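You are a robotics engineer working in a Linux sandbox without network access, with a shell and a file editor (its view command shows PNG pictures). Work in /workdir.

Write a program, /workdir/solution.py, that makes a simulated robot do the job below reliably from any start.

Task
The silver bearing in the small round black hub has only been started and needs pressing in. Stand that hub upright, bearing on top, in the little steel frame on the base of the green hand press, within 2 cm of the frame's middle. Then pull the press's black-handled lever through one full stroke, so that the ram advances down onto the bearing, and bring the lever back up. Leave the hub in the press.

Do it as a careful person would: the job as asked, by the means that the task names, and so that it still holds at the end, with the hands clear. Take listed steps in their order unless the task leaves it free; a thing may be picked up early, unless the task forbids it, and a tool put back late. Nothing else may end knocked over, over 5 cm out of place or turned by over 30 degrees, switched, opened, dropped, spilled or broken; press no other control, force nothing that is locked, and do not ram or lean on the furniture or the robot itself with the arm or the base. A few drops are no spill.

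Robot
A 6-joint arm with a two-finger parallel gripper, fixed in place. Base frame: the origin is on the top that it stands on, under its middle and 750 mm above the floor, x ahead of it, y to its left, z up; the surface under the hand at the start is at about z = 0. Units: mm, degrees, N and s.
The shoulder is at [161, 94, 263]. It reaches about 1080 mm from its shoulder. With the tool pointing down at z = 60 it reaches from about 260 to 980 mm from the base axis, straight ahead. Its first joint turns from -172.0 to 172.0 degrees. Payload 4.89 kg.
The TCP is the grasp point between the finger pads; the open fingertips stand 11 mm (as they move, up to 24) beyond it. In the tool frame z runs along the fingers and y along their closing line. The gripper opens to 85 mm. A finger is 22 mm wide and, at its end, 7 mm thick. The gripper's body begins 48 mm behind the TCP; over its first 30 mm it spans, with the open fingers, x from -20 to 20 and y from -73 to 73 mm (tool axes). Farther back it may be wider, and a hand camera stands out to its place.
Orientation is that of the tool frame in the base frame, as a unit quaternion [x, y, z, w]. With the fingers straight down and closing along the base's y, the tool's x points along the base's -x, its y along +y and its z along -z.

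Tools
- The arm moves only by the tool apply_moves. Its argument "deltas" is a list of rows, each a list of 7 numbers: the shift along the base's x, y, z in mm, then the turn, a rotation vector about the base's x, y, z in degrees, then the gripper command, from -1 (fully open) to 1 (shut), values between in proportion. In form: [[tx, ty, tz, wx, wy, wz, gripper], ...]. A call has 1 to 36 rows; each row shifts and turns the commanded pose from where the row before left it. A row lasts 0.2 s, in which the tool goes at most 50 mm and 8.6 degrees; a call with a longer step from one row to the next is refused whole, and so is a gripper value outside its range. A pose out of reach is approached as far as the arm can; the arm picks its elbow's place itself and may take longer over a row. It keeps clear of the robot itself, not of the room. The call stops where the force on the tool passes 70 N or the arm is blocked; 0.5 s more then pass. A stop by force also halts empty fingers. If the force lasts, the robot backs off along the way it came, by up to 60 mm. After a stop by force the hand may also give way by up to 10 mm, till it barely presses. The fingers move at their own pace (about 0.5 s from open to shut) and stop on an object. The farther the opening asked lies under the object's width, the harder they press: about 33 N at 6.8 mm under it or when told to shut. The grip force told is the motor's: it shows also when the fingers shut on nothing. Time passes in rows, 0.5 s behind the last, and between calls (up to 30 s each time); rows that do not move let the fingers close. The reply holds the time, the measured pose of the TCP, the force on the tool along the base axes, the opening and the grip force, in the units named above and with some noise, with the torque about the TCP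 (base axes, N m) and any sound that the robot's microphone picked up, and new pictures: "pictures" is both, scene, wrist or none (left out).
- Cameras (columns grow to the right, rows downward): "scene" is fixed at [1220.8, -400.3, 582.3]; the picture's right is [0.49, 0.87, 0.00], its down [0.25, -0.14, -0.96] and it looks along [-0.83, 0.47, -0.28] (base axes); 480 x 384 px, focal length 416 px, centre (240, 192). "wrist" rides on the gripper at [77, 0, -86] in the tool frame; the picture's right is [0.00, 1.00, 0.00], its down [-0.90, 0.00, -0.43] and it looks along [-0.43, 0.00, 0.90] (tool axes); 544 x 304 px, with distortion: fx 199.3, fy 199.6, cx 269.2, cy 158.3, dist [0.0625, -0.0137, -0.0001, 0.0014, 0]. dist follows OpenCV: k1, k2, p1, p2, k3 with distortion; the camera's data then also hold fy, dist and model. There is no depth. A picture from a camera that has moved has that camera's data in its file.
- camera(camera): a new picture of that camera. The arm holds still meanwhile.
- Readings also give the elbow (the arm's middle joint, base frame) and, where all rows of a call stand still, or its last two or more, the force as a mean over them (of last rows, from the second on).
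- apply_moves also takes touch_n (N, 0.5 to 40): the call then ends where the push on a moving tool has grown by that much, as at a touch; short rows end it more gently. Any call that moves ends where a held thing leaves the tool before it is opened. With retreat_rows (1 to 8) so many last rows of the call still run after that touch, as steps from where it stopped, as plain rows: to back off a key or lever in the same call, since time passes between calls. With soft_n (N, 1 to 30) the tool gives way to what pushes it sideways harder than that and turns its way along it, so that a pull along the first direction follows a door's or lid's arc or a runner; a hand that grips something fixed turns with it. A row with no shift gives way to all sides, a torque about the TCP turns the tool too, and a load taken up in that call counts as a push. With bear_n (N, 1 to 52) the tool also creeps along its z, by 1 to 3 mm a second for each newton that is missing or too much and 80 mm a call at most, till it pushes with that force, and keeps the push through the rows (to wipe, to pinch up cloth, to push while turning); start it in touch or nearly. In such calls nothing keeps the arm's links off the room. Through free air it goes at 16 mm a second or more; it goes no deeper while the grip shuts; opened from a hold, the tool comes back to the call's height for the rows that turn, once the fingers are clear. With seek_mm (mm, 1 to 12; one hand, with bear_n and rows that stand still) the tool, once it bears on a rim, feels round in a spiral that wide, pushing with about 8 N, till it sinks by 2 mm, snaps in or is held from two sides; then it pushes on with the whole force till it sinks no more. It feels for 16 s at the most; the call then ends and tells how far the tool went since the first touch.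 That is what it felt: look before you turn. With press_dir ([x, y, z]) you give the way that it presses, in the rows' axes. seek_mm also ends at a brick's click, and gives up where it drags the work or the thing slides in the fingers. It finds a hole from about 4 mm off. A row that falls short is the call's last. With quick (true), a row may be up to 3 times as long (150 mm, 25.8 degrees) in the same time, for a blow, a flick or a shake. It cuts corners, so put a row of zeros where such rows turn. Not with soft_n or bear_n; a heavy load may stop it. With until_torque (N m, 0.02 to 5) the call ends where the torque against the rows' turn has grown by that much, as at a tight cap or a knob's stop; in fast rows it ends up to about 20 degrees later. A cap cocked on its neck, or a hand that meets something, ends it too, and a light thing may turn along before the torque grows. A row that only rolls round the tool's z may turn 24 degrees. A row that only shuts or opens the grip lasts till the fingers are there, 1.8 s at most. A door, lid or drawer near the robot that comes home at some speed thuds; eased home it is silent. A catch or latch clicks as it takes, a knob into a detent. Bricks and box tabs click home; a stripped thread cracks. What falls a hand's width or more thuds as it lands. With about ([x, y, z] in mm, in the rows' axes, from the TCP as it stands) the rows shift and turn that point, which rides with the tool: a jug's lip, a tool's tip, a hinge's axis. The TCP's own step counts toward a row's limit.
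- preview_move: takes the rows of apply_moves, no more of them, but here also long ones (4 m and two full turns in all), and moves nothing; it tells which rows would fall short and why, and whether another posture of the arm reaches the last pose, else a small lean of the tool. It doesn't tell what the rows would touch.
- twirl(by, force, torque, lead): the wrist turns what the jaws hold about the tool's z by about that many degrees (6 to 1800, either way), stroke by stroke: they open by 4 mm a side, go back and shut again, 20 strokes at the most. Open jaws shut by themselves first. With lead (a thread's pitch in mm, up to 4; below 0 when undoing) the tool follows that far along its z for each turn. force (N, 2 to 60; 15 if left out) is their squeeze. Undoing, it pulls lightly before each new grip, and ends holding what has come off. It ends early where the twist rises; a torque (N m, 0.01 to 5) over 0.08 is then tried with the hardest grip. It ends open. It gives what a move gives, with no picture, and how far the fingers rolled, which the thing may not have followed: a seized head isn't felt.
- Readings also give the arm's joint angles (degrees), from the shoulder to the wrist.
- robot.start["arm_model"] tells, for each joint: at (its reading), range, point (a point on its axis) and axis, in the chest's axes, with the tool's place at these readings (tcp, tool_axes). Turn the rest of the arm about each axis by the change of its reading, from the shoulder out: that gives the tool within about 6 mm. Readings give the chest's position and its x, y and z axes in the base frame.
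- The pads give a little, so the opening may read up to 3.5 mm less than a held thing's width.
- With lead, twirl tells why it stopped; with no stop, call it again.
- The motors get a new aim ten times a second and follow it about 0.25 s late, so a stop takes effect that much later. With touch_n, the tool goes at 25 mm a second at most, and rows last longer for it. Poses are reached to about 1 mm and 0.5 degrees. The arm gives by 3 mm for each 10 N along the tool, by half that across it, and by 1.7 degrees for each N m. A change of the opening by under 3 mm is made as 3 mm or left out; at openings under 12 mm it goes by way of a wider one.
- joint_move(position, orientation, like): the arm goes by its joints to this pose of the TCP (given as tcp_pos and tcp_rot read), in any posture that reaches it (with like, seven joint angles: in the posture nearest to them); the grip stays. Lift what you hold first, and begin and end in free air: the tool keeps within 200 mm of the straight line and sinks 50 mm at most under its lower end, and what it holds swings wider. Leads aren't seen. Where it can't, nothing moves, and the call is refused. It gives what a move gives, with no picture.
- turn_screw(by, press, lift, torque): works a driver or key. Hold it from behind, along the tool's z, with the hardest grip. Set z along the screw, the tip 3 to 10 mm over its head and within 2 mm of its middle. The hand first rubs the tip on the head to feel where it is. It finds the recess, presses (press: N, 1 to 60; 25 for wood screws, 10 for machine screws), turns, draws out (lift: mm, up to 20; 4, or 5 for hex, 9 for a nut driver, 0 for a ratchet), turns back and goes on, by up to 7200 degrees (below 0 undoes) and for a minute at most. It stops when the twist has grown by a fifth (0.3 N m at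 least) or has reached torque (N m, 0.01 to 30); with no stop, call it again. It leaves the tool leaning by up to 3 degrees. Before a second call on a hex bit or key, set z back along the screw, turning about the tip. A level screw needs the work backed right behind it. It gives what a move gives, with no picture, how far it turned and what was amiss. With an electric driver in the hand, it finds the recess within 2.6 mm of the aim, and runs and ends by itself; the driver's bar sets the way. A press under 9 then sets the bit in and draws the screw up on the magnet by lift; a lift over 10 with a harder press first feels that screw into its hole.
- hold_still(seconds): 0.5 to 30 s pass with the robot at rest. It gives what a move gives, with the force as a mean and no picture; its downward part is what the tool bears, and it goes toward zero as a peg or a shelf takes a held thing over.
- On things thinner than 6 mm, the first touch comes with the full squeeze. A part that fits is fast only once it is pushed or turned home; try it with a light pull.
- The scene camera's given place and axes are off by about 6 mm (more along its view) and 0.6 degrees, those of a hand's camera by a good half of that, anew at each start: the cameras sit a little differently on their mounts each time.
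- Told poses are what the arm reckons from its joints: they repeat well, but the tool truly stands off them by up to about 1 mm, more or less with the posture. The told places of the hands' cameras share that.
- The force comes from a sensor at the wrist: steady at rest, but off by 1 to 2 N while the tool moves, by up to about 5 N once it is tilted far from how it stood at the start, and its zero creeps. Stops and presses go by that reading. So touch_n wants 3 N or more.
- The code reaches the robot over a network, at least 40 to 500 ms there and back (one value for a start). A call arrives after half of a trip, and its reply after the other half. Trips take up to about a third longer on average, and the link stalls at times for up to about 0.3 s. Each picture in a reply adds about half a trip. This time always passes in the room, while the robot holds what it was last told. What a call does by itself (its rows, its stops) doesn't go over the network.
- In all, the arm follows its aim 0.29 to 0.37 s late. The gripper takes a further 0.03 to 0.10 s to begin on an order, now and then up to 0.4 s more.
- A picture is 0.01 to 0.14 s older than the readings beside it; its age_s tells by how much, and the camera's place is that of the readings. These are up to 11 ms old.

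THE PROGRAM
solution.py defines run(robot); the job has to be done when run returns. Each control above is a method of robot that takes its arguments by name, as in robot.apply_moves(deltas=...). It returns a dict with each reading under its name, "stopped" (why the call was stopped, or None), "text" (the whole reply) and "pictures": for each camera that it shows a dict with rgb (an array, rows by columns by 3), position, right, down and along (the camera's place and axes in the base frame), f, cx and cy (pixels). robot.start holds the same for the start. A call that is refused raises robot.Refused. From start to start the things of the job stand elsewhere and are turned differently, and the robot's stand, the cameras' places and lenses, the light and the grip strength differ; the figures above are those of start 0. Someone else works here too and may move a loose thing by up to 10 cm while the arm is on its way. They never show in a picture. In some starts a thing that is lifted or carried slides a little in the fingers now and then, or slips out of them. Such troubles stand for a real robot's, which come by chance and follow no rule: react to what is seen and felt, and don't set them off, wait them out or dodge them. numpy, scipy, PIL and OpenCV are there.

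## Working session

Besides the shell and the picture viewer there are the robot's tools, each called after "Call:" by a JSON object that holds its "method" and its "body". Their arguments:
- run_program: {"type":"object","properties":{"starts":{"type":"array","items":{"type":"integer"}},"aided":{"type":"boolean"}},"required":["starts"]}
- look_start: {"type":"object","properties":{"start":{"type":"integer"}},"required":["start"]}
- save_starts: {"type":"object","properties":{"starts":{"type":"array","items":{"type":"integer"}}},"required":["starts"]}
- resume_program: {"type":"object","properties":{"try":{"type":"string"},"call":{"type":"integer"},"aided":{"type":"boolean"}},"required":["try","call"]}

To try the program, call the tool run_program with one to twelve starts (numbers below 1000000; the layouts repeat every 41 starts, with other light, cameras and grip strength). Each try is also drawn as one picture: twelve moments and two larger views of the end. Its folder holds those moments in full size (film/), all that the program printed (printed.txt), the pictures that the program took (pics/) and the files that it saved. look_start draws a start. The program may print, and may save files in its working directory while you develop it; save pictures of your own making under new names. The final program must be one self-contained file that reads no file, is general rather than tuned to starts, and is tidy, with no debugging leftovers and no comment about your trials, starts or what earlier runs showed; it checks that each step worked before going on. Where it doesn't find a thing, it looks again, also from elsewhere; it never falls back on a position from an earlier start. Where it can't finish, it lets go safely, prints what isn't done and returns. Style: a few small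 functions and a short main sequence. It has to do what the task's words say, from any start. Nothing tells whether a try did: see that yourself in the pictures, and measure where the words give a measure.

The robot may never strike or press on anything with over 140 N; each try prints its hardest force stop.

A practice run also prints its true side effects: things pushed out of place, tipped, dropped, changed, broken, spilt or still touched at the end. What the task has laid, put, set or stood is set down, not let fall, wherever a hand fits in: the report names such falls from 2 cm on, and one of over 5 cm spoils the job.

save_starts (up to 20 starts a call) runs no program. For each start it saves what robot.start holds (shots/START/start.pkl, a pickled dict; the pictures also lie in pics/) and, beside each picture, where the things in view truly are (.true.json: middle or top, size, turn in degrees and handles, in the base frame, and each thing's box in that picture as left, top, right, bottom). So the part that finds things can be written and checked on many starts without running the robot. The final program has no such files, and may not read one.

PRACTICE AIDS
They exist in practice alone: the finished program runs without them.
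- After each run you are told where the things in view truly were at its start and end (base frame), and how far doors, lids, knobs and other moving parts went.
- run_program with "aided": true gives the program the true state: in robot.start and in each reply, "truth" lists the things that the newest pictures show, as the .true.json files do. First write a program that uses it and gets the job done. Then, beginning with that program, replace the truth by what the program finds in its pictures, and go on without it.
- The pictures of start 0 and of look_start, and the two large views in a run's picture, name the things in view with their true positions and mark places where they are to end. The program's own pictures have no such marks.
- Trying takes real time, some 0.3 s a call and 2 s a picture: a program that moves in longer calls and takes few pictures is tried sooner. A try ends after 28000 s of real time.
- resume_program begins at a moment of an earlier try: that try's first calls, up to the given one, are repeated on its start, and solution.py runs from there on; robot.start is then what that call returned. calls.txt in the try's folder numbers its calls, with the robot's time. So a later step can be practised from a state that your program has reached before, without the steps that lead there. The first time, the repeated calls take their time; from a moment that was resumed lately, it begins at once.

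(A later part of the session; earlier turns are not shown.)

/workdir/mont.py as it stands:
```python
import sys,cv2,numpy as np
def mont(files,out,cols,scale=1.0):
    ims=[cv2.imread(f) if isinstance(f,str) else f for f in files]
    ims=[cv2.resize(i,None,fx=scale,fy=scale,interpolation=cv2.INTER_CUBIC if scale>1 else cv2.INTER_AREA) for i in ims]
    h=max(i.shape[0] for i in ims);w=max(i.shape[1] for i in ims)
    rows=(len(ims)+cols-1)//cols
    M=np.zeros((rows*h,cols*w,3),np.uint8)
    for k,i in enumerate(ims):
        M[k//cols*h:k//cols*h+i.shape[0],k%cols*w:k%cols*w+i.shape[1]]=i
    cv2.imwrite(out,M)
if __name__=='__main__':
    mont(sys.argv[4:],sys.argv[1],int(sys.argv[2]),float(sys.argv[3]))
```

```bash
cd /workdir && cat main.py
```

```text
"""Stand the hub in the hand press and press its bearing home with one stroke of the lever.

Places are in the press's frame (mm): the origin lies on the bench under the middle of the steel
frame, u runs toward the column, v to the left and z up. A pose is [u, v, z, heading, lean]: the
TCP, with the fingers leaning from straight down toward the heading and the hand camera on top.
A box is its three ranges.
"""
import cv2
import numpy as np
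from scipy import ndimage, optimize
from scipy.spatial.transform import Rotation as Rot

# The press.
BASE = ((-62, 128), (-50, 50), (0, 25))
COLUMN = ((55, 115), (-25, 25), (25, 200))
HEAD = ((-22, 55), (-27, 27), (135, 200))
RAM = ((-9, 9), (-9, 9), (90, 240))
LEVER = [((12, 60), (-56, -27), (150, 260)), ((45, 100), (-52, -28), (260, 410))]
SEAT, RIM_Z = np.array([0.0, 0.0, 25.0]), 30.0
PIVOT, HANDLE_RADIUS, LEVER_REST = np.array([28.0, -40.0, 168.0]), 220.0, -14.0
RAM_MEETS, BEARING_HOME, LEVER_RANGE = 80.0, 97.0, 110.0

# The hub, and how it is held. Only a hand that leans by LEAN fits under the press's head.
HUB_HEIGHT, BOSS_WIDTH, BEARING_PROUD = 29.0, 30.0, 7.0
OPEN, AJAR, SHUT = 85.0, 42.0, 0.0
LEAN, TIP_OVER_FOOT = 58.0, 9.5

# The hand behind its fingers (tool axes), and the arm.
HAND = [((60, 99), (-16, 16), (-118, -77)), ((35, 70), (-8, 8), (-130, -105)),
        ((-57, -35), (-17, 17), (-125, -79))]
SHOULDER = np.array([60.0, 0.0, 263.0])
WRIST_ASIDE, WRIST_LINK, WRIST_BEHIND = 134.0, 100.0, 242.0

# The part of the bench that is mapped.
CELL = 2
MAP_U, MAP_V = np.arange(-480, 160, CELL), np.arange(-360, 300, CELL)
MAP_Z = np.arange(0, 150, 3)
UP = np.array([0.0, 0.0, 1.0, 0.0, 0.0])


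class Setback(Exception):
    """A step did not work."""


# ---------------------------------------------------------------- geometry

def turn(angle):
    return Rot.from_euler("z", angle, degrees=True).as_matrix()


def attitude(pose):
    heading, lean = np.asarray(pose)[..., 3], np.asarray(pose)[..., 4]
    return Rot.from_euler("ZYZ", np.stack([heading, 180 - lean, 0 * lean + 180], -1), degrees=True)


def lattice(*axes):
    return np.stack(np.meshgrid(*axes, indexing="ij"), -1).astype(float)


def level(us, vs, z):
    return lattice(us, vs, [z])[:, :, 0]


def fill(boxes, step):
    """Points throughout the boxes, at most a step apart."""
    return np.concatenate([
        lattice(*[np.linspace(a, b, int(np.ceil((b - a) / step)) + 1) for a, b in box]).reshape(-1, 3)
        for box in boxes])


def shifted(pose, by):
    return pose + np.pad(by, (0, 5 - len(by)))


def subdivide(poses, step):
    """The way on from the first pose through the others, in pieces short enough for a row."""
    way = []
    for a, b in zip(poses, poses[1:]):
        d = np.subtract(b, a)
        count = max(np.linalg.norm(d[:3]) / step, np.linalg.norm(d[3:]) / min(8.0, step / 3), 1)
        way.extend(np.linspace(a, b, int(np.ceil(count)) + 1)[1:])
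    return way


def finger_boxes(width):
    y, tip = width / 2, 24 - 13 * (width / OPEN) ** 3
    left = [((-11, 11), (y, y + 7), (tip - 6, tip)), ((-11, 11), (y, y + 14), (tip - 34, tip - 6)),
            ((-19, 19), (y, y + 29), (-45, tip - 34)), ((-20, 20), (0, max(66, y + 30)), (-90, -45))]
    return left + [(xs, (-b, -a), zs) for xs, (a, b), zs in left]


def grasps(feet, headings, leans):
    """Poses that hold a hub standing at any of the feet, with the pads' lowest part on its axis."""
    angles = lattice(headings, leans).reshape(-1, 2)
    heading, lean = np.radians(angles.T)
    back = 23 * np.sin(lean) - 11 * np.clip(angles[:, 1] / 45, -1, 1) * np.cos(lean)
    rise = TIP_OVER_FOOT + 11 * np.abs(np.sin(lean)) + 23 * np.cos(lean)
    poses = np.column_stack([-back * np.cos(heading), -back * np.sin(heading), rise, angles])
    return (np.pad(np.reshape(feet, (-1, 1, 3)), ((0, 0), (0, 0), (0, 2))) + poses).reshape(-1, 5)


def viewpoint(camera, heading, lean):
    """The pose that brings the hand camera to a place."""
    pose = np.array([*camera, heading, lean], float)
    return shifted(pose, -attitude(pose).apply([77, 0, -86]))


def on_handle(angle):
    """The pose that holds the lever's handle, pulled forward by an angle."""
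    slope = np.radians(LEVER_REST + angle)
    return np.array([*PIVOT + HANDLE_RADIUS * np.array([-np.sin(slope), 0, np.cos(slope)]), 0, angle - 30])


# ---------------------------------------------------------------- the arm

class Arm:
    """Moves, feels and looks in the press's frame, as far as that is known."""

    def __init__(self, robot):
        self.robot, self.reply = robot, robot.start
        self.origin, self.yaw, self.mount_error = np.zeros(3), 0.0, np.zeros(6)
        self.width, self.trail = OPEN, []
        joints = self.reply["joint angles"]
        self.pose = np.array([0, 0, 0, 180 + joints[0] - joints[-1], 0])
        self.aim_where_it_is()

    def shift_frame(self, origin, yaw):
        self.pose = np.array([*(self.pose[:3] - origin) @ turn(yaw), self.pose[3] - yaw, self.pose[4]])
        self.origin, self.yaw = self.origin + turn(self.yaw) @ origin, self.yaw + yaw

    def local(self, point):
        return (point - self.origin) @ turn(self.yaw)

    def measured(self):
        axes = turn(-self.yaw) @ Rot.from_quat(self.reply["tcp_rot"]).as_matrix()
        heading, lean = np.degrees(np.arctan2([axes[0, 1], axes[2, 0]], [-axes[1, 1], -axes[2, 2]]))
        heading += 360 * round((self.pose[3] - heading) / 360)
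        return np.array([*self.local(self.reply["tcp_pos"]), heading, lean])

    def force(self):
        return np.array(self.reply["ft_force"]) @ turn(self.yaw)

    def holds(self):
        return self.width == SHUT and self.reply["gripper_width"] > 15

    def aim_where_it_is(self):
        self.pose = self.measured()
        self.aim = np.array(self.reply["tcp_pos"]), Rot.from_quat(self.reply["tcp_rot"])

    def row_to(self, pose):
        """Aims at a pose and gives the row that leads there from the last aim."""
        place, rotation = self.aim
        self.pose = pose
        self.aim = self.origin + turn(self.yaw) @ pose[:3], attitude(pose + [0, 0, 0, self.yaw, 0])
        twist = (self.aim[1] * rotation.inv()).as_rotvec(degrees=True)
        return [float(x) for x in (*(self.aim[0] - place), *twist, 1 - 2 * self.width / OPEN)]

    def feel(self, *poses, step=45.0, **guard):
        """Goes through the poses; tells whether something stopped the hand on the way."""
        way, held = subdivide([self.pose, *poses], step), self.holds()
        for first in range(0, len(way), 36):
            part = way[first:first + 36]
            line = np.array(subdivide([self.pose, *part], 0.5))
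            self.reply = self.robot.apply_moves(deltas=[self.row_to(pose) for pose in part], **guard)
            if self.reply["stopped"] or "measured one" in self.reply["text"]:
                reached = np.linalg.norm(line - self.measured(), axis=1).argmin()
                self.trail.extend(line[:reached:20])
                self.row_to(line[reached])
                if "row's line" not in self.reply["text"]:
                    self.aim_where_it_is()
                if held and ("left the tool" in self.reply["text"] or not self.holds()):
                    raise Setback("the fingers lost their hold")
                return True
            self.trail.extend(part)
        return False

    def move(self, *poses, **how):
        if self.feel(*poses, **how) or np.abs(self.measured() - self.pose).max() > 8:
            raise Setback("the hand did not get through")

    def grip(self, width):
        self.width, self.trail = width, [self.pose]
        self.reply = self.robot.apply_moves(deltas=[self.row_to(self.pose)])

    def picture(self, camera="wrist"):
        return self.robot.camera(camera=camera)["pictures"][camera]

    def view(self, picture):
        """A picture, with its camera's place and axes in the press's frame."""
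        axes = {k: picture[k] @ turn(self.yaw) for k in ("right", "down", "along")}
        return remounted(dict(picture, position=self.local(picture["position"]), **axes), self.mount_error)

    def pictures_from(self, poses):
        pictures = []
        for pose in poses:
            self.move(pose, pose)
            pictures.append(without_fingers(self.picture(), self.reply))
        return pictures

    def wrist(self, poses):
        """For each pose: points along the wrist's links, and whether the joints reach it."""
        x, _, z = np.moveaxis(attitude(poses).as_matrix(), 2, 0)
        shoulder, centre = self.local(SHOULDER), poses[:, :3] - WRIST_BEHIND * z
        u, v, _ = (centre - shoulder).T
        radius = np.maximum(np.hypot(u, v), WRIST_ASIDE)
        swing = np.arctan2(v, u) - np.arcsin(WRIST_ASIDE / radius)
        side = np.column_stack([-np.sin(swing), np.cos(swing), 0 * swing])
        link = np.cross(z, side)
        bend = np.linalg.norm(link, axis=1)
        link /= bend[:, None]
        knee = centre - WRIST_LINK * link
        stretch = np.linalg.norm(knee - WRIST_ASIDE * side - shoulder, axis=1)
        roll = np.degrees(np.arctan2(np.sum(z * np.cross(x, link), 1), -np.sum(x * link, 1)))
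        reached = ((radius > 215) & (stretch > 165) & (stretch < 800) & (bend > 0.35) & (np.abs(roll) < 168)
                   & (np.abs(np.degrees(swing) + 180 - poses[:, 3] - roll) < 90))
        links = [(centre + 60 * z, centre - 20 * z), (centre, knee - 20 * link), (knee, knee - 150 * side)]
        return np.concatenate([np.linspace(a, b, 6, axis=1) for a, b in links], 1), reached


# ---------------------------------------------------------------- pictures

def project(view, points):
    d = np.float32(points) - np.float32(view["position"])
    depth = np.maximum(d @ np.float32(view["along"]), 1.0)
    x, y = (np.clip(d @ np.float32(view[k]) / depth, -1.6, 1.6) for k in ("right", "down"))
    k1, k2, p1, p2, k3 = map(float, view.get("dist", np.zeros(5)))
    r = np.minimum(x * x + y * y, 3.0)
    gain = 1 + r * (k1 + r * (k2 + r * k3)) + 2 * p1 * y + 2 * p2 * x
    return np.float32(np.stack([view["cx"] + view["f"] * (x * gain + p2 * r),
                                view["cy"] + view.get("fy", view["f"]) * (y * gain + p1 * r)], -1))


def sample(view, layer, points):
    """A layer of the view at a grid of points; NaN where they are out of sight."""
    return cv2.remap(layer, project(view, points), None, cv2.INTER_LINEAR, borderValue=np.nan)


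def remounted(view, error):
    """The view, with its camera shifted (mm) and turned (degrees) along its own axes."""
    axes = np.array([view["right"], view["down"], view["along"]])
    right, down, along = Rot.from_rotvec(error[3:], degrees=True).as_matrix() @ axes
    return dict(view, position=view["position"] + error[:3] @ axes, right=right, down=down, along=along)


def without_fingers(picture, reply):
    hidden = np.zeros(picture["rgb"].shape[:2], np.uint8)
    for box in finger_boxes(reply["gripper_width"]):
        points = Rot.from_quat(reply["tcp_rot"]).apply(fill([box], 10)) + reply["tcp_pos"]
        cv2.fillConvexPoly(hidden, cv2.convexHull(np.int32(project(picture, points))), 1)
    rgb = np.float32(picture["rgb"])
    rgb[cv2.dilate(hidden, np.ones((9, 9))) > 0] = np.nan
    return dict(picture, rgb=rgb)


def balanced(view):
    """The red, green and blue layers, rid of the camera's colour cast."""
    rgb = np.float32(view["rgb"]) + 1
    soft = cv2.GaussianBlur(rgb, (5, 5), 2)
    return cv2.split(rgb / np.nanmedian(soft / soft.mean(2, keepdims=True), (0, 1)))


def peak(scores):
    """Where the scores are highest, in fractions of cells from their middle, and that score."""
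    i, j = np.add(np.unravel_index(scores[1:-1, 1:-1].argmax(), np.subtract(scores.shape, 2)), 1)
    rest = [0.5 * (a - c) / min(a - 2 * b + c, -1e-9)
            for a, b, c in (scores[i - 1:i + 2, j], scores[i, j - 1:j + 2])]
    return [i, j] + np.clip(rest, -1, 1) - np.subtract(scores.shape, 1) / 2, scores[i, j]


def match(views, layers, pattern, centre, reach, step, yaw=0.0):
    """Where around a centre a level pattern fits the views best, and how well (0 to 1)."""
    half = len(pattern) // 2
    span = step * np.arange(-int(reach / step) - half, int(reach / step) + half + 1)
    points = level(span, span, 0) @ turn(yaw).T + centre
    total = count = 0
    for view, layer in zip(views, layers):
        patch = sample(view, layer, points)
        seen = cv2.erode(np.uint8(np.isfinite(patch)), np.ones(pattern.shape))[half:-half, half:-half]
        fit = cv2.matchTemplate(np.nan_to_num(patch), np.float32(pattern), cv2.TM_CCOEFF_NORMED)
        total, count = total + seen * fit.clip(0, 1) ** 2, count + seen
    cells, score = peak(np.sqrt(total / np.maximum(count, 0.4 * len(views))))
    return centre + turn(yaw) @ [*(step * cells), 0], score


# ---------------------------------------------------------------- finding the press

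def guess_press(views):
    """The rough origin and yaw at which the press's shape covers the green of the views."""
    masks, column = [], np.array([np.mean(COLUMN[0]), 0, 0])
    for view in views:
        r, g, b = (np.log(cv2.GaussianBlur(c, (3, 3), 2) + 4) for c in balanced(view))
        green = (g - r > 0.15) & (g - b > 0.3 * (g - r)) & (g - b < 1.2 * (g - r))
        masks.append(cv2.blur(np.float32(green), (3, 3)))

    def share(boxes, poses):
        c, s = np.cos(np.radians(poses[:, 2:])), np.sin(np.radians(poses[:, 2:]))
        u, v, z = (fill(boxes, 22) - column).T
        points = np.stack([poses[:, :1] + c * u - s * v, poses[:, 1:2] + s * u + c * v, z + 0 * c], -1)
        return np.mean([np.nan_to_num(sample(*pair, points)).mean(1) for pair in zip(views, masks)], 0)

    body = [(*BASE[:2], (22, 22)), COLUMN, HEAD]
    around = [((-85, 150), (v, v), (12, 12)) for v in (-72, 72)] + [((u, u), (-72, 72), (12, 12)) for u in (-85, 150)]
    poses = lattice(np.arange(-100, 1100, 12), np.arange(-1000, 1000, 12), [0]).reshape(-1, 3)
    poses = poses[np.argsort(-share([COLUMN], poses))[:200]]
    near = np.arange(-12, 13, 2)
    for steps in lattice([0], [0], np.arange(-180, 180, 10)), lattice(near, near, near):
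        poses = (poses[:, None] + steps.reshape(-1, 3)).reshape(-1, 3)
        poses = poses[[np.argmax(share(body, poses) - 0.4 * share(around, poses))]]
    x, y, yaw = poses[0]
    return [x, y, 0] - turn(yaw) @ column, yaw


def see_frame(view, reach, yaw=0.0):
    """The middle of the steel frame's rim, a grey square on green, and how well it fits."""
    r, g, b = balanced(view)
    span = np.arange(-34, 35)
    square = np.clip(np.abs(np.abs(lattice(span, span)).max(-1) - 25.3) - 2.3, 0, 1)
    return match([view], [(g - (2 * r + b) / 3) / (g + 20)], cv2.GaussianBlur(square, (0, 0), 1.2),
                 np.array([0, 0, RIM_Z]), reach, 1.0, yaw)


def find_press(arm):
    """Sets the arm's frame on the press, looking from high up until the steel frame shows."""
    pictures = list(arm.robot.start["pictures"].values())
< truncated lines 326-343 >
... < 4:
        raise Setback("the press's steel frame was not seen clearly")

    def ray(view, point):
        d = point - view["position"]
        return np.array([d @ view["right"], d @ view["down"]]) / np.linalg.norm(d)

    def misfit(x):
        rays = [(ray(view, middle) - ray(remounted(view, x[2:]), [*x[:2], RIM_Z])) / 0.002 for view, middle in seen]
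        return np.concatenate([*rays, x[2:5] / 2.5, x[5:] / 0.4])

    x = optimize.least_squares(misfit, np.zeros(8), loss="soft_l1", f_scale=2).x
    yaws = np.arange(-10, 10.5, 1.0)
    fits = [sum(see_frame(view, 15, yaw)[1] for view, _ in seen) for yaw in yaws]
    near = np.abs(yaws - yaws[np.argmax(fits)]) <= 3
    a, b, _ = np.polyfit(yaws[near], np.array(fits)[near], 2)
    arm.shift_frame(np.array([*x[:2], 0]), np.clip(-b / (2 * a), -12, 12))
    arm.mount_error += x[2:]


# ---------------------------------------------------------------- finding the hub and what is around it

def see_hub(views, foot, reach, rises=(0,), step=0.5):
    """The foot of the upright hub near a place, found by its bearing: a bright ring on black."""
    span = np.arange(-15, 15.1, step)
    ring = np.interp(np.linalg.norm(lattice(span, span), axis=-1), [2.8, 4.8, 10, 12], [0.1, 1, 1, 0])
    layers = [np.sqrt(np.float32(view["rgb"]).min(2)) for view in views]
    top, score = max((match(views, layers, ring, np.add(foot, [0, 0, HUB_HEIGHT + rise]), reach, step)
                      for rise in rises), key=lambda found: found[1])
    return top - [0, 0, HUB_HEIGHT] if score > 0.62 else None


def agreement(views):
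    """How well the views' textures agree at each height over each cell of the map."""
    layers, volume = [], []
    for view in views:
        grey = np.log(view["rgb"].mean(2) + 15)
        detail = cv2.GaussianBlur(grey, (5, 5), 0.7) - cv2.GaussianBlur(grey, (9, 9), 1.8)
        layers.append(detail / np.sqrt(cv2.GaussianBlur(detail ** 2, (7, 7), 1.5) + 0.008 ** 2))
    for z in MAP_Z:
        points = level(MAP_U, MAP_V, z)
        stack = np.array([sample(*pair, points) for pair in zip(views, layers)])
        others, power = np.float32(np.isfinite(stack).sum(0) - 1), np.nansum(stack ** 2, 0)
        shared, most = (cv2.GaussianBlur(a, (0, 0), 1.6) for a in (np.nansum(stack, 0) ** 2 - power, others * power))
        volume.append(shared / (most + 3))
    return np.array(volume)


def height_map(views):
    """The height of whatever stands on each cell, by semi-global matching."""
    cost = -agreement(views)
    cost[0] -= 0.03
    total = np.zeros_like(cost)
    for axis, way in (1, 1), (1, -1), (2, 1), (2, -1):
        lines, sums = (np.moveaxis(a, axis, 0)[::way] for a in (cost, total))
        best = np.zeros_like(lines[0])
        for line, out in zip(lines, sums):
            best -= best.min(0)
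            best = line + np.minimum(best, ndimage.minimum_filter1d(best, 3, 0) + 0.08).clip(max=0.7)
            out += best
    return cv2.erode(np.float32(MAP_Z[total.argmin(0)]), np.ones((3, 3)))


class Room:
    """The free space around the press: how far each place is from everything but the hub."""
    VOXEL = 2 * CELL

    def __init__(self, arm, heights, hub):
        u, v, _ = np.moveaxis(level(MAP_U, MAP_V, 0), 2, 0)
        on_press = (u > BASE[0][0]) & (u < BASE[0][1] + 20) & (np.abs(v) < BASE[1][1] + 4)
        self.arm, self.heights = arm, heights * (np.hypot(u - hub[0], v - hub[1]) > 23)
        tops = ndimage.maximum_filter(np.where((self.heights > 8) & ~on_press, self.heights + 5, -99), 2)[::2, ::2]
        places = lattice(MAP_U[::2], MAP_V[::2], np.arange(-12, 460, self.VOXEL))
        solid = places[..., 2] <= np.maximum(tops, -12)[..., None]
        for box in BASE, COLUMN, HEAD, RAM, *LEVER:
            low, high = np.transpose(box)
            solid |= ((places >= low - 1) & (places <= high + 1)).all(-1)
        self.corner = places[0, 0, 0].copy()
        self.field = self.VOXEL * (ndimage.distance_transform_edt(~solid) - ndimage.distance_transform_edt(solid) + solid)

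    def distance(self, points):
        cells = np.moveaxis((points - self.corner) / self.VOXEL, -1, 0)
        return ndimage.map_coordinates(self.field, cells, order=1, mode="nearest").min(-1)

    def clearance(self, poses):
        """The room left round hand and wrist in each pose; far below zero if out of reach."""
        poses = np.array(poses)
        axes = attitude(poses).as_matrix().transpose(0, 2, 1)
        body = np.array([turn(a) @ [38, 0, z] for a in range(0, 360, 30) for z in range(-180, -89, 15)])
        wrist, reached = self.arm.wrist(poses)
        gaps = [self.distance(points @ axes + poses[:, None, :3]) - margin
                for points, margin in ((fill(finger_boxes(AJAR), 11), 0), (fill(HAND, 16), 3), (body, 3))]
        return np.min([*gaps, self.distance(wrist) - 55], 0) - 1000 * ~reached

    def best(self, poses, enough, cost):
        """The pose with enough clearance at the least cost, and its clearance."""
        gaps = self.clearance(poses)
        index = np.argmax(np.minimum(gaps, enough) - cost)
        return poses[index], gaps[index]

    def bare_spots(self):
        bare = ndimage.distance_transform_edt(np.pad(self.heights < 4, 1))[1:-1, 1:-1] * CELL > 32
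        spots = level(MAP_U, MAP_V, 0)[::7, ::7][bare[::7, ::7]]
        return spots[(spots[:, 0] > -400) & (spots[:, 0] < -60) & (np.abs(spots[:, 1]) < 260)]

    def route(self, goal):
        """A low, free way for the hand to a goal, if need be round the front of the press."""
        ways, ends = [], [self.arm.pose, goal]
        for lift in 0, 20, 50, 100, 170, 250:
            z = min(end[2] for end in ends) + lift
            a, b = (end + UP * max(z - end[2], 0) for end in ends)
            for front in np.inf, -110, -170:
                ways.append([a, *(shifted(p, [min(front - p[0], 0)]) for p in (a, b)), b, goal])

        def merit(way):
            poses = subdivide([self.arm.pose, *way], 15)
            length = np.linalg.norm(np.diff([self.arm.pose, *way], axis=0)[:, :3], axis=1).sum()
            return min(self.clearance(poses).min(), 20) - 0.02 * length

        way = max(ways, key=merit)
        return [pose for pose, before in zip(way, [None, *way]) if not np.array_equal(pose, before)]


def survey_poses(arm):
    """A ring of viewpoints over the bench before the press."""
    poses = []
    for k, angle in enumerate(np.radians(np.arange(-100, 260, 30))):
        u, v = -185 + 140 * np.cos(angle), -30 + 190 * np.sin(angle)
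        poses.append(viewpoint([u, v, 400 + 30 * (k % 2)], 90, 12 - 18 * np.sin(angle)))
    poses = np.array(poses)
    return poses[arm.wrist(poses)[1]]


def close_poses():
    """Two near views of the steel frame, from the side and from the front."""
    return [viewpoint([-100, -130, 250], 55, 50), viewpoint([-120, 0, 220], 0, 50)]


def locate_hub(arm, pictures):
    """The hub's foot, and the room around it."""
    views = [arm.view(p) for p in pictures]
    hub = see_hub(views, [MAP_U.mean(), MAP_V.mean(), 0], 310, (0, 12, 25, 31), 1.5)
    if hub is None:
        raise Setback("no upright hub is in sight")
    return hub, Room(arm, height_map(views), hub)


def inspect_seat(arm):
    """Where the hub's foot would be by its bearing's top, if that shows in the press."""
    arm.width = OPEN
    views = [arm.view(p) for p in arm.pictures_from(close_poses()[::-1])]
    return see_hub(views, SEAT, 25, np.arange(-10, 12))


# ---------------------------------------------------------------- moving the hub

def way_out(pose):
    """From a grasp up into free air; from under the press's head, low and backward."""
    if np.hypot(*pose[:2]) > 60 or pose[4] < LEAN - 10:
        return [pose + 50 * UP]
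    return [shifted(pose, turn(pose[3]) @ by) for by in ([0, 0, 12], [-35, 0, 15], [-70, 0, 28])]


def choose_grasp(room, hub):
    """A leaning grasp if there is room for one, else a steep one."""
    poses = grasps(hub, np.arange(-30, 125, 5), [LEAN])
    pose, gap = room.best(poses, 16, 0.02 * np.abs(poses[:, 3]))
    if gap < 7:
        poses = grasps(hub, np.arange(-60, 300, 5), [-20, -10, 0, 10, 20, 30])
        pose, gap = room.best(poses, 16, 0.01 * np.abs(poses[:, 3] - 45) + 0.05 * np.abs(poses[:, 4] - 10))
    if gap < -2:
        raise Setback("there is no room for the fingers around the hub")
    return pose


def pick(arm, room, hub):
    """Takes the hub by its boss and lifts it."""
    pose = choose_grasp(room, hub)
    arm.width = AJAR
    arm.move(*room.route(way_out(pose)[-1]))
    now = see_hub([arm.view(arm.picture())], hub, 10)
    if now is None or np.linalg.norm(now - hub) > 5:
        raise Setback("the hub is not where it was")
    pose = shifted(pose, now - hub)
    arm.move(*way_out(pose)[::-1], pose, step=10, touch_n=8)
    arm.grip(SHUT)
    if abs(arm.reply["gripper_width"] - BOSS_WIDTH) > 4:
        raise Setback("the fingers did not close on the hub's boss")
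    arm.move(*way_out(pose), step=20)


def carry(arm, room, pose):
    """Brings the hub before the place that a grasp belongs to; gives that grasp, set right by
    how the hub now sits in the fingers."""
    arm.move(*room.route(way_out(pose)[-1]), step=25)
    here = arm.measured()
    foot = (here - grasps([0, 0, 0], here[3:4], here[4:])[0])[:3]
    now = see_hub([arm.view(arm.picture())], foot, 12)
    if now is None:
        raise Setback("the hub does not sit upright in the fingers")
    return shifted(pose, foot - now)


def lower(arm, pose):
    """Lowers the hub until it rests; gives how far above the pose that was."""
    if not arm.feel(pose - 5 * UP, step=2, touch_n=4):
        raise Setback("the hub found nothing to stand on")
    return arm.measured()[2] - pose[2]


def release(arm):
    arm.grip(AJAR)
    arm.move(*way_out(arm.pose), step=15)


def put_aside(arm, room, hub):
    """Stands the hub on a bare spot where a leaning hand can take it; gives that spot."""
    poses = grasps(room.bare_spots(), np.arange(-20, 125, 20), [LEAN])
    if not len(poses):
        raise Setback("there is no bare spot on the bench to change the grip")
    detour = np.linalg.norm(poses[:, :2] - hub[:2], axis=1) + np.linalg.norm(poses[:, :2] - [-80, 0], axis=1)
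    leaning, _ = room.best(poses, 16, 0.01 * detour + 0.01 * np.abs(poses[:, 3]))
    spot = (leaning - grasps([0, 0, 0], [leaning[3]], [LEAN])[0])[:3]
    pose = carry(arm, room, grasps(spot, [leaning[3]], [arm.pose[4]])[0])
    arm.move(pose + 14 * UP, step=15)
    lower(arm, pose)
    release(arm)
    return spot


def put_in_press(arm, room):
    """Stands the hub in the steel frame, trying beside the aim if it lands on the rim."""
    poses = grasps(SEAT, np.arange(-30, 31, 10), [LEAN])
    pose = carry(arm, room, room.best(poses, 5, 0.05 * np.abs(poses[:, 3]))[0])
    arm.move(*way_out(pose)[::-1], step=10, touch_n=8)
    for aside in [0, 0], [3, 0], [-3, 0], [0, 3], [0, -3], [6, 0], [-6, 0]:
        aim = shifted(pose, aside)
        arm.move(arm.pose + UP * (aim[2] + 12 - arm.pose[2]), aim + 12 * UP, step=5)
        if lower(arm, aim) < 3.5:
            break
    release(arm)


def back_off(arm):
    """Takes whatever is held back to where it was gripped, lets go and leaves."""
    try:
        if arm.holds():
            arm.feel(*arm.trail[::-1], step=10, touch_n=10)
    except Setback as setback:
        print(f"While backing off, {setback}.")
    arm.grip(max(arm.width, AJAR))
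    arm.feel(*(way_out(arm.pose) if arm.pose[2] < 150 else [shifted(arm.pose, [-60])]), step=15)


def is_seated(hub, sunk=0.0):
    return hub is not None and np.abs(hub[:2]).max() < 4.5 and abs(hub[2] + sunk - SEAT[2]) < 3


def load_press(arm):
    """Gets the hub into the steel frame, looking afresh after every setback."""
    pictures = arm.pictures_from([*survey_poses(arm), *close_poses()])
    align(arm, pictures)
    hub = room = None
    for _ in range(10):
        try:
            if hub is None:
                if not pictures:
                    poses = survey_poses(arm)
                    arm.move(*(room.route(poses[0]) if room else poses[:1]))
                    arm.width = OPEN
                    pictures = arm.pictures_from(poses)
                hub, room = locate_hub(arm, pictures)
            if is_seated(hub):
                return
            pick(arm, room, hub)
            if arm.pose[4] < LEAN - 10:
                hub = put_aside(arm, room, hub)
            else:
                put_in_press(arm, room)
                hub = inspect_seat(arm)
        except Setback as setback:
            print(f"Looking again, as {setback}.")
            back_off(arm)
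            hub = None
        pictures = []
    raise Setback("the hub could not be stood in the steel frame")


# ---------------------------------------------------------------- the lever

def swing(arm, start, end, offset, **how):
    """Turns the lever; gives the hand's offset, changed so as to ease the load across the arc."""
    arm.feel(*[shifted(on_handle(a), offset) for a in np.linspace(start, end, int(abs(end - start) / 3) + 2)[1:]], **how)
    outward = (on_handle(end)[:3] - PIVOT) / HANDLE_RADIUS
    across = np.array([outward, [0, 1, 0]])
    load = across @ arm.force()
    return offset + 0.12 * (load - load.clip(-3, 3)) @ across


def stroke(arm):
    """Pulls the lever down to its hard stop and brings it back up."""
    arm.width = 60.0
    arm.move(on_handle(55), *[on_handle(a) for a in (40, 30, 20, 12)])
    arm.move(on_handle(6), on_handle(0), step=15, touch_n=10)
    arm.grip(SHUT)
    if not arm.holds():
        raise Setback("the fingers missed the lever's handle")
    angles, offset = [0, 3, *np.linspace(15, RAM_MEETS, 5), *np.arange(RAM_MEETS + 4, BEARING_HOME, 4),
                      *np.arange(BEARING_HOME + 1, LEVER_RANGE)], np.zeros(3)
    for start, angle in zip(angles, angles[1:]):
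        offset = swing(arm, start, angle, offset)
        slope = np.radians(LEVER_REST + angle)
        if arm.reply["stopped"] or arm.force() @ [np.cos(slope), 0, np.sin(slope)] > (25 if angle > BEARING_HOME else 45):
            break
    back = np.linspace(angle, 6, 6)
    for start, end in zip(back, back[1:]):
        offset = swing(arm, start, end, offset)
    swing(arm, 6, -4, offset, step=3, touch_n=6)
    arm.grip(60.0)
    arm.move(*[on_handle(a) for a in (6, 12, 20, 30, 40, 55)], step=25)


def run(robot):
    arm = Arm(robot)
    undone = "the hub is not in the press and the bearing is not pressed in"
    try:
        find_press(arm)
        load_press(arm)
        undone = "the bearing is not known to be pressed in"
        stroke(arm)
        if not is_seated(inspect_seat(arm), BEARING_PROUD):
            raise Setback("it does not look flush in the seated hub")
        print("Done: the hub stands in the press, its bearing is pressed in and the lever is up.")
    except (Setback, robot.Refused) as setback:
        print(f"Not done: {undone}, as {setback}.")
        arm.aim_where_it_is()
        back_off(arm)
```

```bash
cd /workdir && cat wrap.py && cat dev.py && ls runs runs/008_start0 runs/008_start0/pics
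```

```text
# ======== development logging ========
import pickle as _pk, time as _time, traceback as _tb
_L = []
def _log(*a):
    _L.append(" ".join(str(np.round(x, 1).tolist()) if isinstance(x, np.ndarray) else str(x) for x in a))
class _Robot:
    def __init__(s, r): s.r, s.start, s.Refused, s.n = r, r.start, r.Refused, 0
    def __getattr__(s, name):
        def call(**k):
            r = getattr(s.r, name)(**k); s.n += 1
            if name == 'camera':
                t = [(t['centre'], t.get('tilt')) for t in r.get('truth', []) if 'spindle' in t['name']]
                _log('   #', s.n, 'pic', t)
            else:
                _log('   #', s.n, r['time_s'], len(k.get('deltas', [])), 'at', _A[0].local(np.array(r['tcp_pos'])), 'aim', _A[0].pose, 'F', np.array(r['ft_force']) @ turn(_A[0].yaw), 'w', r['gripper_width'], 'j', np.round(r['joint angles']).astype(int).tolist(), r['text'].split('time_s')[0].strip()[:170], [l for l in r['text'].split('\n') if 'sound' in l or 'heard' in l] or '')
            return r
        return call
_A = []
_init = Arm.__init__
def _i(s, r): _A[:] = [s]; _init(s, r)
Arm.__init__ = _i
def _wrap(name, show):
    f = globals()[name]
    def g(*a, **k):
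        t = _time.process_time()
        try: r = f(*a, **k)
        except Setback as e:
            _log(name, 'SETBACK', e); raise
        _log(name, *show(r, *a), f'({_time.process_time()-t:.1f}s)')
        return r
    globals()[name] = g
_S = []
_match = match
def match(*a, **k):
    r = _match(*a, **k); _S.append(r[1]); return r
def _hubshow(r, views, foot, reach, rises=(0,), *a):
    return [len(views), 'near', np.array(foot, float), '->', r, 'score %.2f' % max(_S[-len(rises):])]
def _loc(r, arm, pics):
    _pk.dump(dict(heights=r[1].heights, hub=r[0], origin=arm.origin, yaw=arm.yaw, mount=arm.mount_error), open(f'map{arm.robot.n:03d}.pkl', 'wb'))
    return [r[0], 'base', arm.origin + turn(arm.yaw) @ r[0]]
_wrap('see_hub', _hubshow); _wrap('locate_hub', _loc)
_wrap('find_press', lambda r, arm: [arm.origin, round(arm.yaw, 2), 'score %.2f' % _S[-1]])
_wrap('align', lambda r, arm, p: [arm.origin, round(arm.yaw, 2), arm.mount_error])
for _n in 'choose_grasp carry lower put_aside inspect_seat pick put_in_press stroke back_off'.split():
    if _n in globals(): _wrap(_n, lambda r, *a: [r])
_best = Room.best
def _b(s, *a):
    r = _best(s, *a); _log('best', r[0], 'gap %.1f' % r[1], len(a[0])); return r
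Room.best = _b
_run = run
def run(robot):
    try: _run(_Robot(robot))
    finally: open('log.txt', 'w').write("\n".join(_L) + "\n")
import json,cv2,numpy as np,pickle,glob
from mont import mont
def load(path):
    d=json.load(open(path.replace('.png','.json')))
    for k in('position','right','down','along','dist'):
        if k in d: d[k]=np.array(d[k],float)
    d['rgb']=cv2.imread(path)[:,:,::-1].copy()
    return d
def project(c,P):
    P=np.asarray(P,float); d=P-c['position']
    z=d@c['along']; x=d@c['right']/z; y=d@c['down']/z
    if 'dist' in c:
        k1,k2,p1,p2,k3=c['dist']; r=x*x+y*y; g=1+r*(k1+r*(k2+r*k3))
        x,y=x*g+2*p1*x*y+p2*(r+2*x*x), y*g+p1*(r+2*y*y)+2*p2*x*y
    return np.stack([c['cx']+c['f']*x,c['cy']+c.get('fy',c['f'])*y],-1)
def rectify(c,o,a,b,ra,rb,res):
    A=np.arange(ra[0],ra[1],res*np.sign(ra[1]-ra[0]));B=np.arange(rb[0],rb[1],res*np.sign(rb[1]-rb[0]))
    P=np.array(o,float)+A[None,:,None]*np.array(a,float)+B[:,None,None]*np.array(b,float)
    uv=project(c,P).astype(np.float32)
    return cv2.remap(c['rgb'],uv[...,0],uv[...,1],cv2.INTER_CUBIC)[:,:,::-1].copy()
def grid(im,ra,rb,res,st=10,lab=20):
    ov=im.copy()
    for a in range(int(np.ceil(min(ra)/st))*st,int(max(ra)),st):
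        x=int(round(abs(a-ra[0])/res)); cv2.line(ov,(x,0),(x,im.shape[0]),(0,255,255),1)
    for b in range(int(np.ceil(min(rb)/st))*st,int(max(rb)),st):
        y=int(round(abs(b-rb[0])/res)); cv2.line(ov,(0,y),(im.shape[1],y),(0,255,255),1)
    im=cv2.addWeighted(im,.8,ov,.2,0)
    for a in range(int(np.ceil(min(ra)/lab))*lab,int(max(ra)),lab):
        cv2.putText(im,str(a),(int(abs(a-ra[0])/res)-8,12),0,.4,(0,255,255))
    for b in range(int(np.ceil(min(rb)/lab))*lab,int(max(rb)),lab):
        cv2.putText(im,str(b),(0,int(abs(b-rb[0])/res)+4),0,.4,(0,255,255))
    return im
def rg(c,o,a,b,ra,rb,res,st=10,lab=20,gam=1):
    im=rectify(c,o,a,b,ra,rb,res)
    if gam!=1: im=(255*(im/255.)**gam).astype(np.uint8)
    return grid(im,ra,rb,res,st,lab)
from scipy.spatial.transform import Rotation as Rot
def true(s):
    th={}
    for c in('scene','wrist'):
        for t in json.load(open(f'shots/{s}/pics/000_{c}.true.json'))['things']: th[t['name']]=t
    A=th['press anvil']
    return np.array([*A['top'][:2],0.]),A['yaw']+90,np.array([*th['red-dot spindle hub']['centre'][:2],0.])
runs:
003_start1
004_start24
005_start1
006_start0
006_start10
006_start12
006_start16
006_start19
006_start22
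006_start24
006_start27
006_start5
006_start8
008_start0
008_start22
008_start5

runs/008_start0:
calls.txt
film
film.png
log.txt
map032.pkl
map067.pkl
map096.pkl
map125.pkl
map160.pkl
map195.pkl
map230.pkl
map259.pkl
map299.pkl
pics
printed.txt
solution.py

runs/008_start0/pics:
000_scene.json
000_scene.png
000_wrist.json
000_wrist.png
002_wrist.json
002_wrist.png
005_wrist.json
005_wrist.png
007_wrist.json
007_wrist.png
010_wrist.json
010_wrist.png
012_wrist.json
012_wrist.png
014_wrist.json
014_wrist.png
017_wrist.json
017_wrist.png
019_wrist.json
019_wrist.png
021_wrist.json
021_wrist.png
024_wrist.json
024_wrist.png
026_wrist.json
026_wrist.png
028_wrist.json
028_wrist.png
031_wrist.json
031_wrist.png
033_wrist.json
033_wrist.png
035_wrist.json
035_wrist.png
038_wrist.json
038_wrist.png
041_wrist.json
041_wrist.png
047_wrist.json
047_wrist.png
055_wrist.json
055_wrist.png
057_wrist.json
057_wrist.png
060_wrist.json
060_wrist.png
062_wrist.json
062_wrist.png
064_wrist.json
064_wrist.png
067_wrist.json
067_wrist.png
069_wrist.json
069_wrist.png
071_wrist.json
071_wrist.png
074_wrist.json
074_wrist.png
076_wrist.json
076_wrist.png
078_wrist.json
078_wrist.png
081_wrist.json
081_wrist.png
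084_wrist.json
084_wrist.png
090_wrist.json
090_wrist.png
092_wrist.json
092_wrist.png
094_wrist.json
094_wrist.png
097_wrist.json
097_wrist.png
099_wrist.json
099_wrist.png
101_wrist.json
101_wrist.png
103_wrist.json
103_wrist.png
106_wrist.json
106_wrist.png
108_wrist.json
108_wrist.png
110_wrist.json
110_wrist.png
112_wrist.json
112_wrist.png
115_wrist.json
115_wrist.png
117_wrist.json
117_wrist.png
124_wrist.json
124_wrist.png
126_wrist.json
126_wrist.png
128_wrist.json
128_wrist.png
130_wrist.json
130_wrist.png
132_wrist.json
132_wrist.png
135_wrist.json
135_wrist.png
137_wrist.json
137_wrist.png
139_wrist.json
139_wrist.png
141_wrist.json
141_wrist.png
144_wrist.json
144_wrist.png
146_wrist.json
146_wrist.png
148_wrist.json
148_wrist.png
151_wrist.json
151_wrist.png
157_wrist.json
157_wrist.png
164_wrist.json
164_wrist.png
167_wrist.json
167_wrist.png
169_wrist.json
169_wrist.png
171_wrist.json
171_wrist.png
173_wrist.json
173_wrist.png
175_wrist.json
175_wrist.png
177_wrist.json
177_wrist.png
180_wrist.json
180_wrist.png
182_wrist.json
182_wrist.png
184_wrist.json
184_wrist.png
186_wrist.json
186_wrist.png
188_wrist.json
188_wrist.png
191_wrist.json
191_wrist.png
196_wrist.json
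196_wrist.png
203_wrist.json
203_wrist.png
205_wrist.json
205_wrist.png
207_wrist.json
207_wrist.png
210_wrist.json
210_wrist.png
212_wrist.json
212_wrist.png
214_wrist.json
214_wrist.png
216_wrist.json
216_wrist.png
218_wrist.json
218_wrist.png
220_wrist.json
220_wrist.png
222_wrist.json
222_wrist.png
224_wrist.json
224_wrist.png
227_wrist.json
227_wrist.png
229_wrist.json
229_wrist.png
235_wrist.json
235_wrist.png
242_wrist.json
242_wrist.png
244_wrist.json
244_wrist.png
246_wrist.json
246_wrist.png
248_wrist.json
248_wrist.png
250_wrist.json
250_wrist.png
252_wrist.json
252_wrist.png
254_wrist.json
254_wrist.png
256_wrist.json
256_wrist.png
259_wrist.json
259_wrist.png
261_wrist.json
261_wrist.png
263_wrist.json
263_wrist.png
265_wrist.json
265_wrist.png
267_wrist.json
267_wrist.png
273_wrist.json
273_wrist.png
275_wrist.json
275_wrist.png
277_wrist.json
277_wrist.png
279_wrist.json
279_wrist.png
281_wrist.json
281_wrist.png
283_wrist.json
283_wrist.png
285_wrist.json
285_wrist.png
287_wrist.json
287_wrist.png
289_wrist.json
289_wrist.png
291_wrist.json
291_wrist.png
294_wrist.json
294_wrist.png
296_wrist.json
296_wrist.png
298_wrist.json
298_wrist.png
304_wrist.json
304_wrist.png
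310_wrist.json
310_wrist.png
315_wrist.json
315_wrist.png
317_wrist.json
317_wrist.png
320_wrist.json
320_wrist.png
322_wrist.json
322_wrist.png
324_wrist.json
324_wrist.png
326_wrist.json
326_wrist.png
328_wrist.json
328_wrist.png
330_wrist.json
330_wrist.png
332_wrist.json
332_wrist.png
334_wrist.json
334_wrist.png
336_wrist.json
336_wrist.png
338_wrist.json
338_wrist.png
341_wrist.json
341_wrist.png
346_wrist.json
346_wrist.png
366_wrist.json
366_wrist.png
368_wrist.json
368_wrist.png
```

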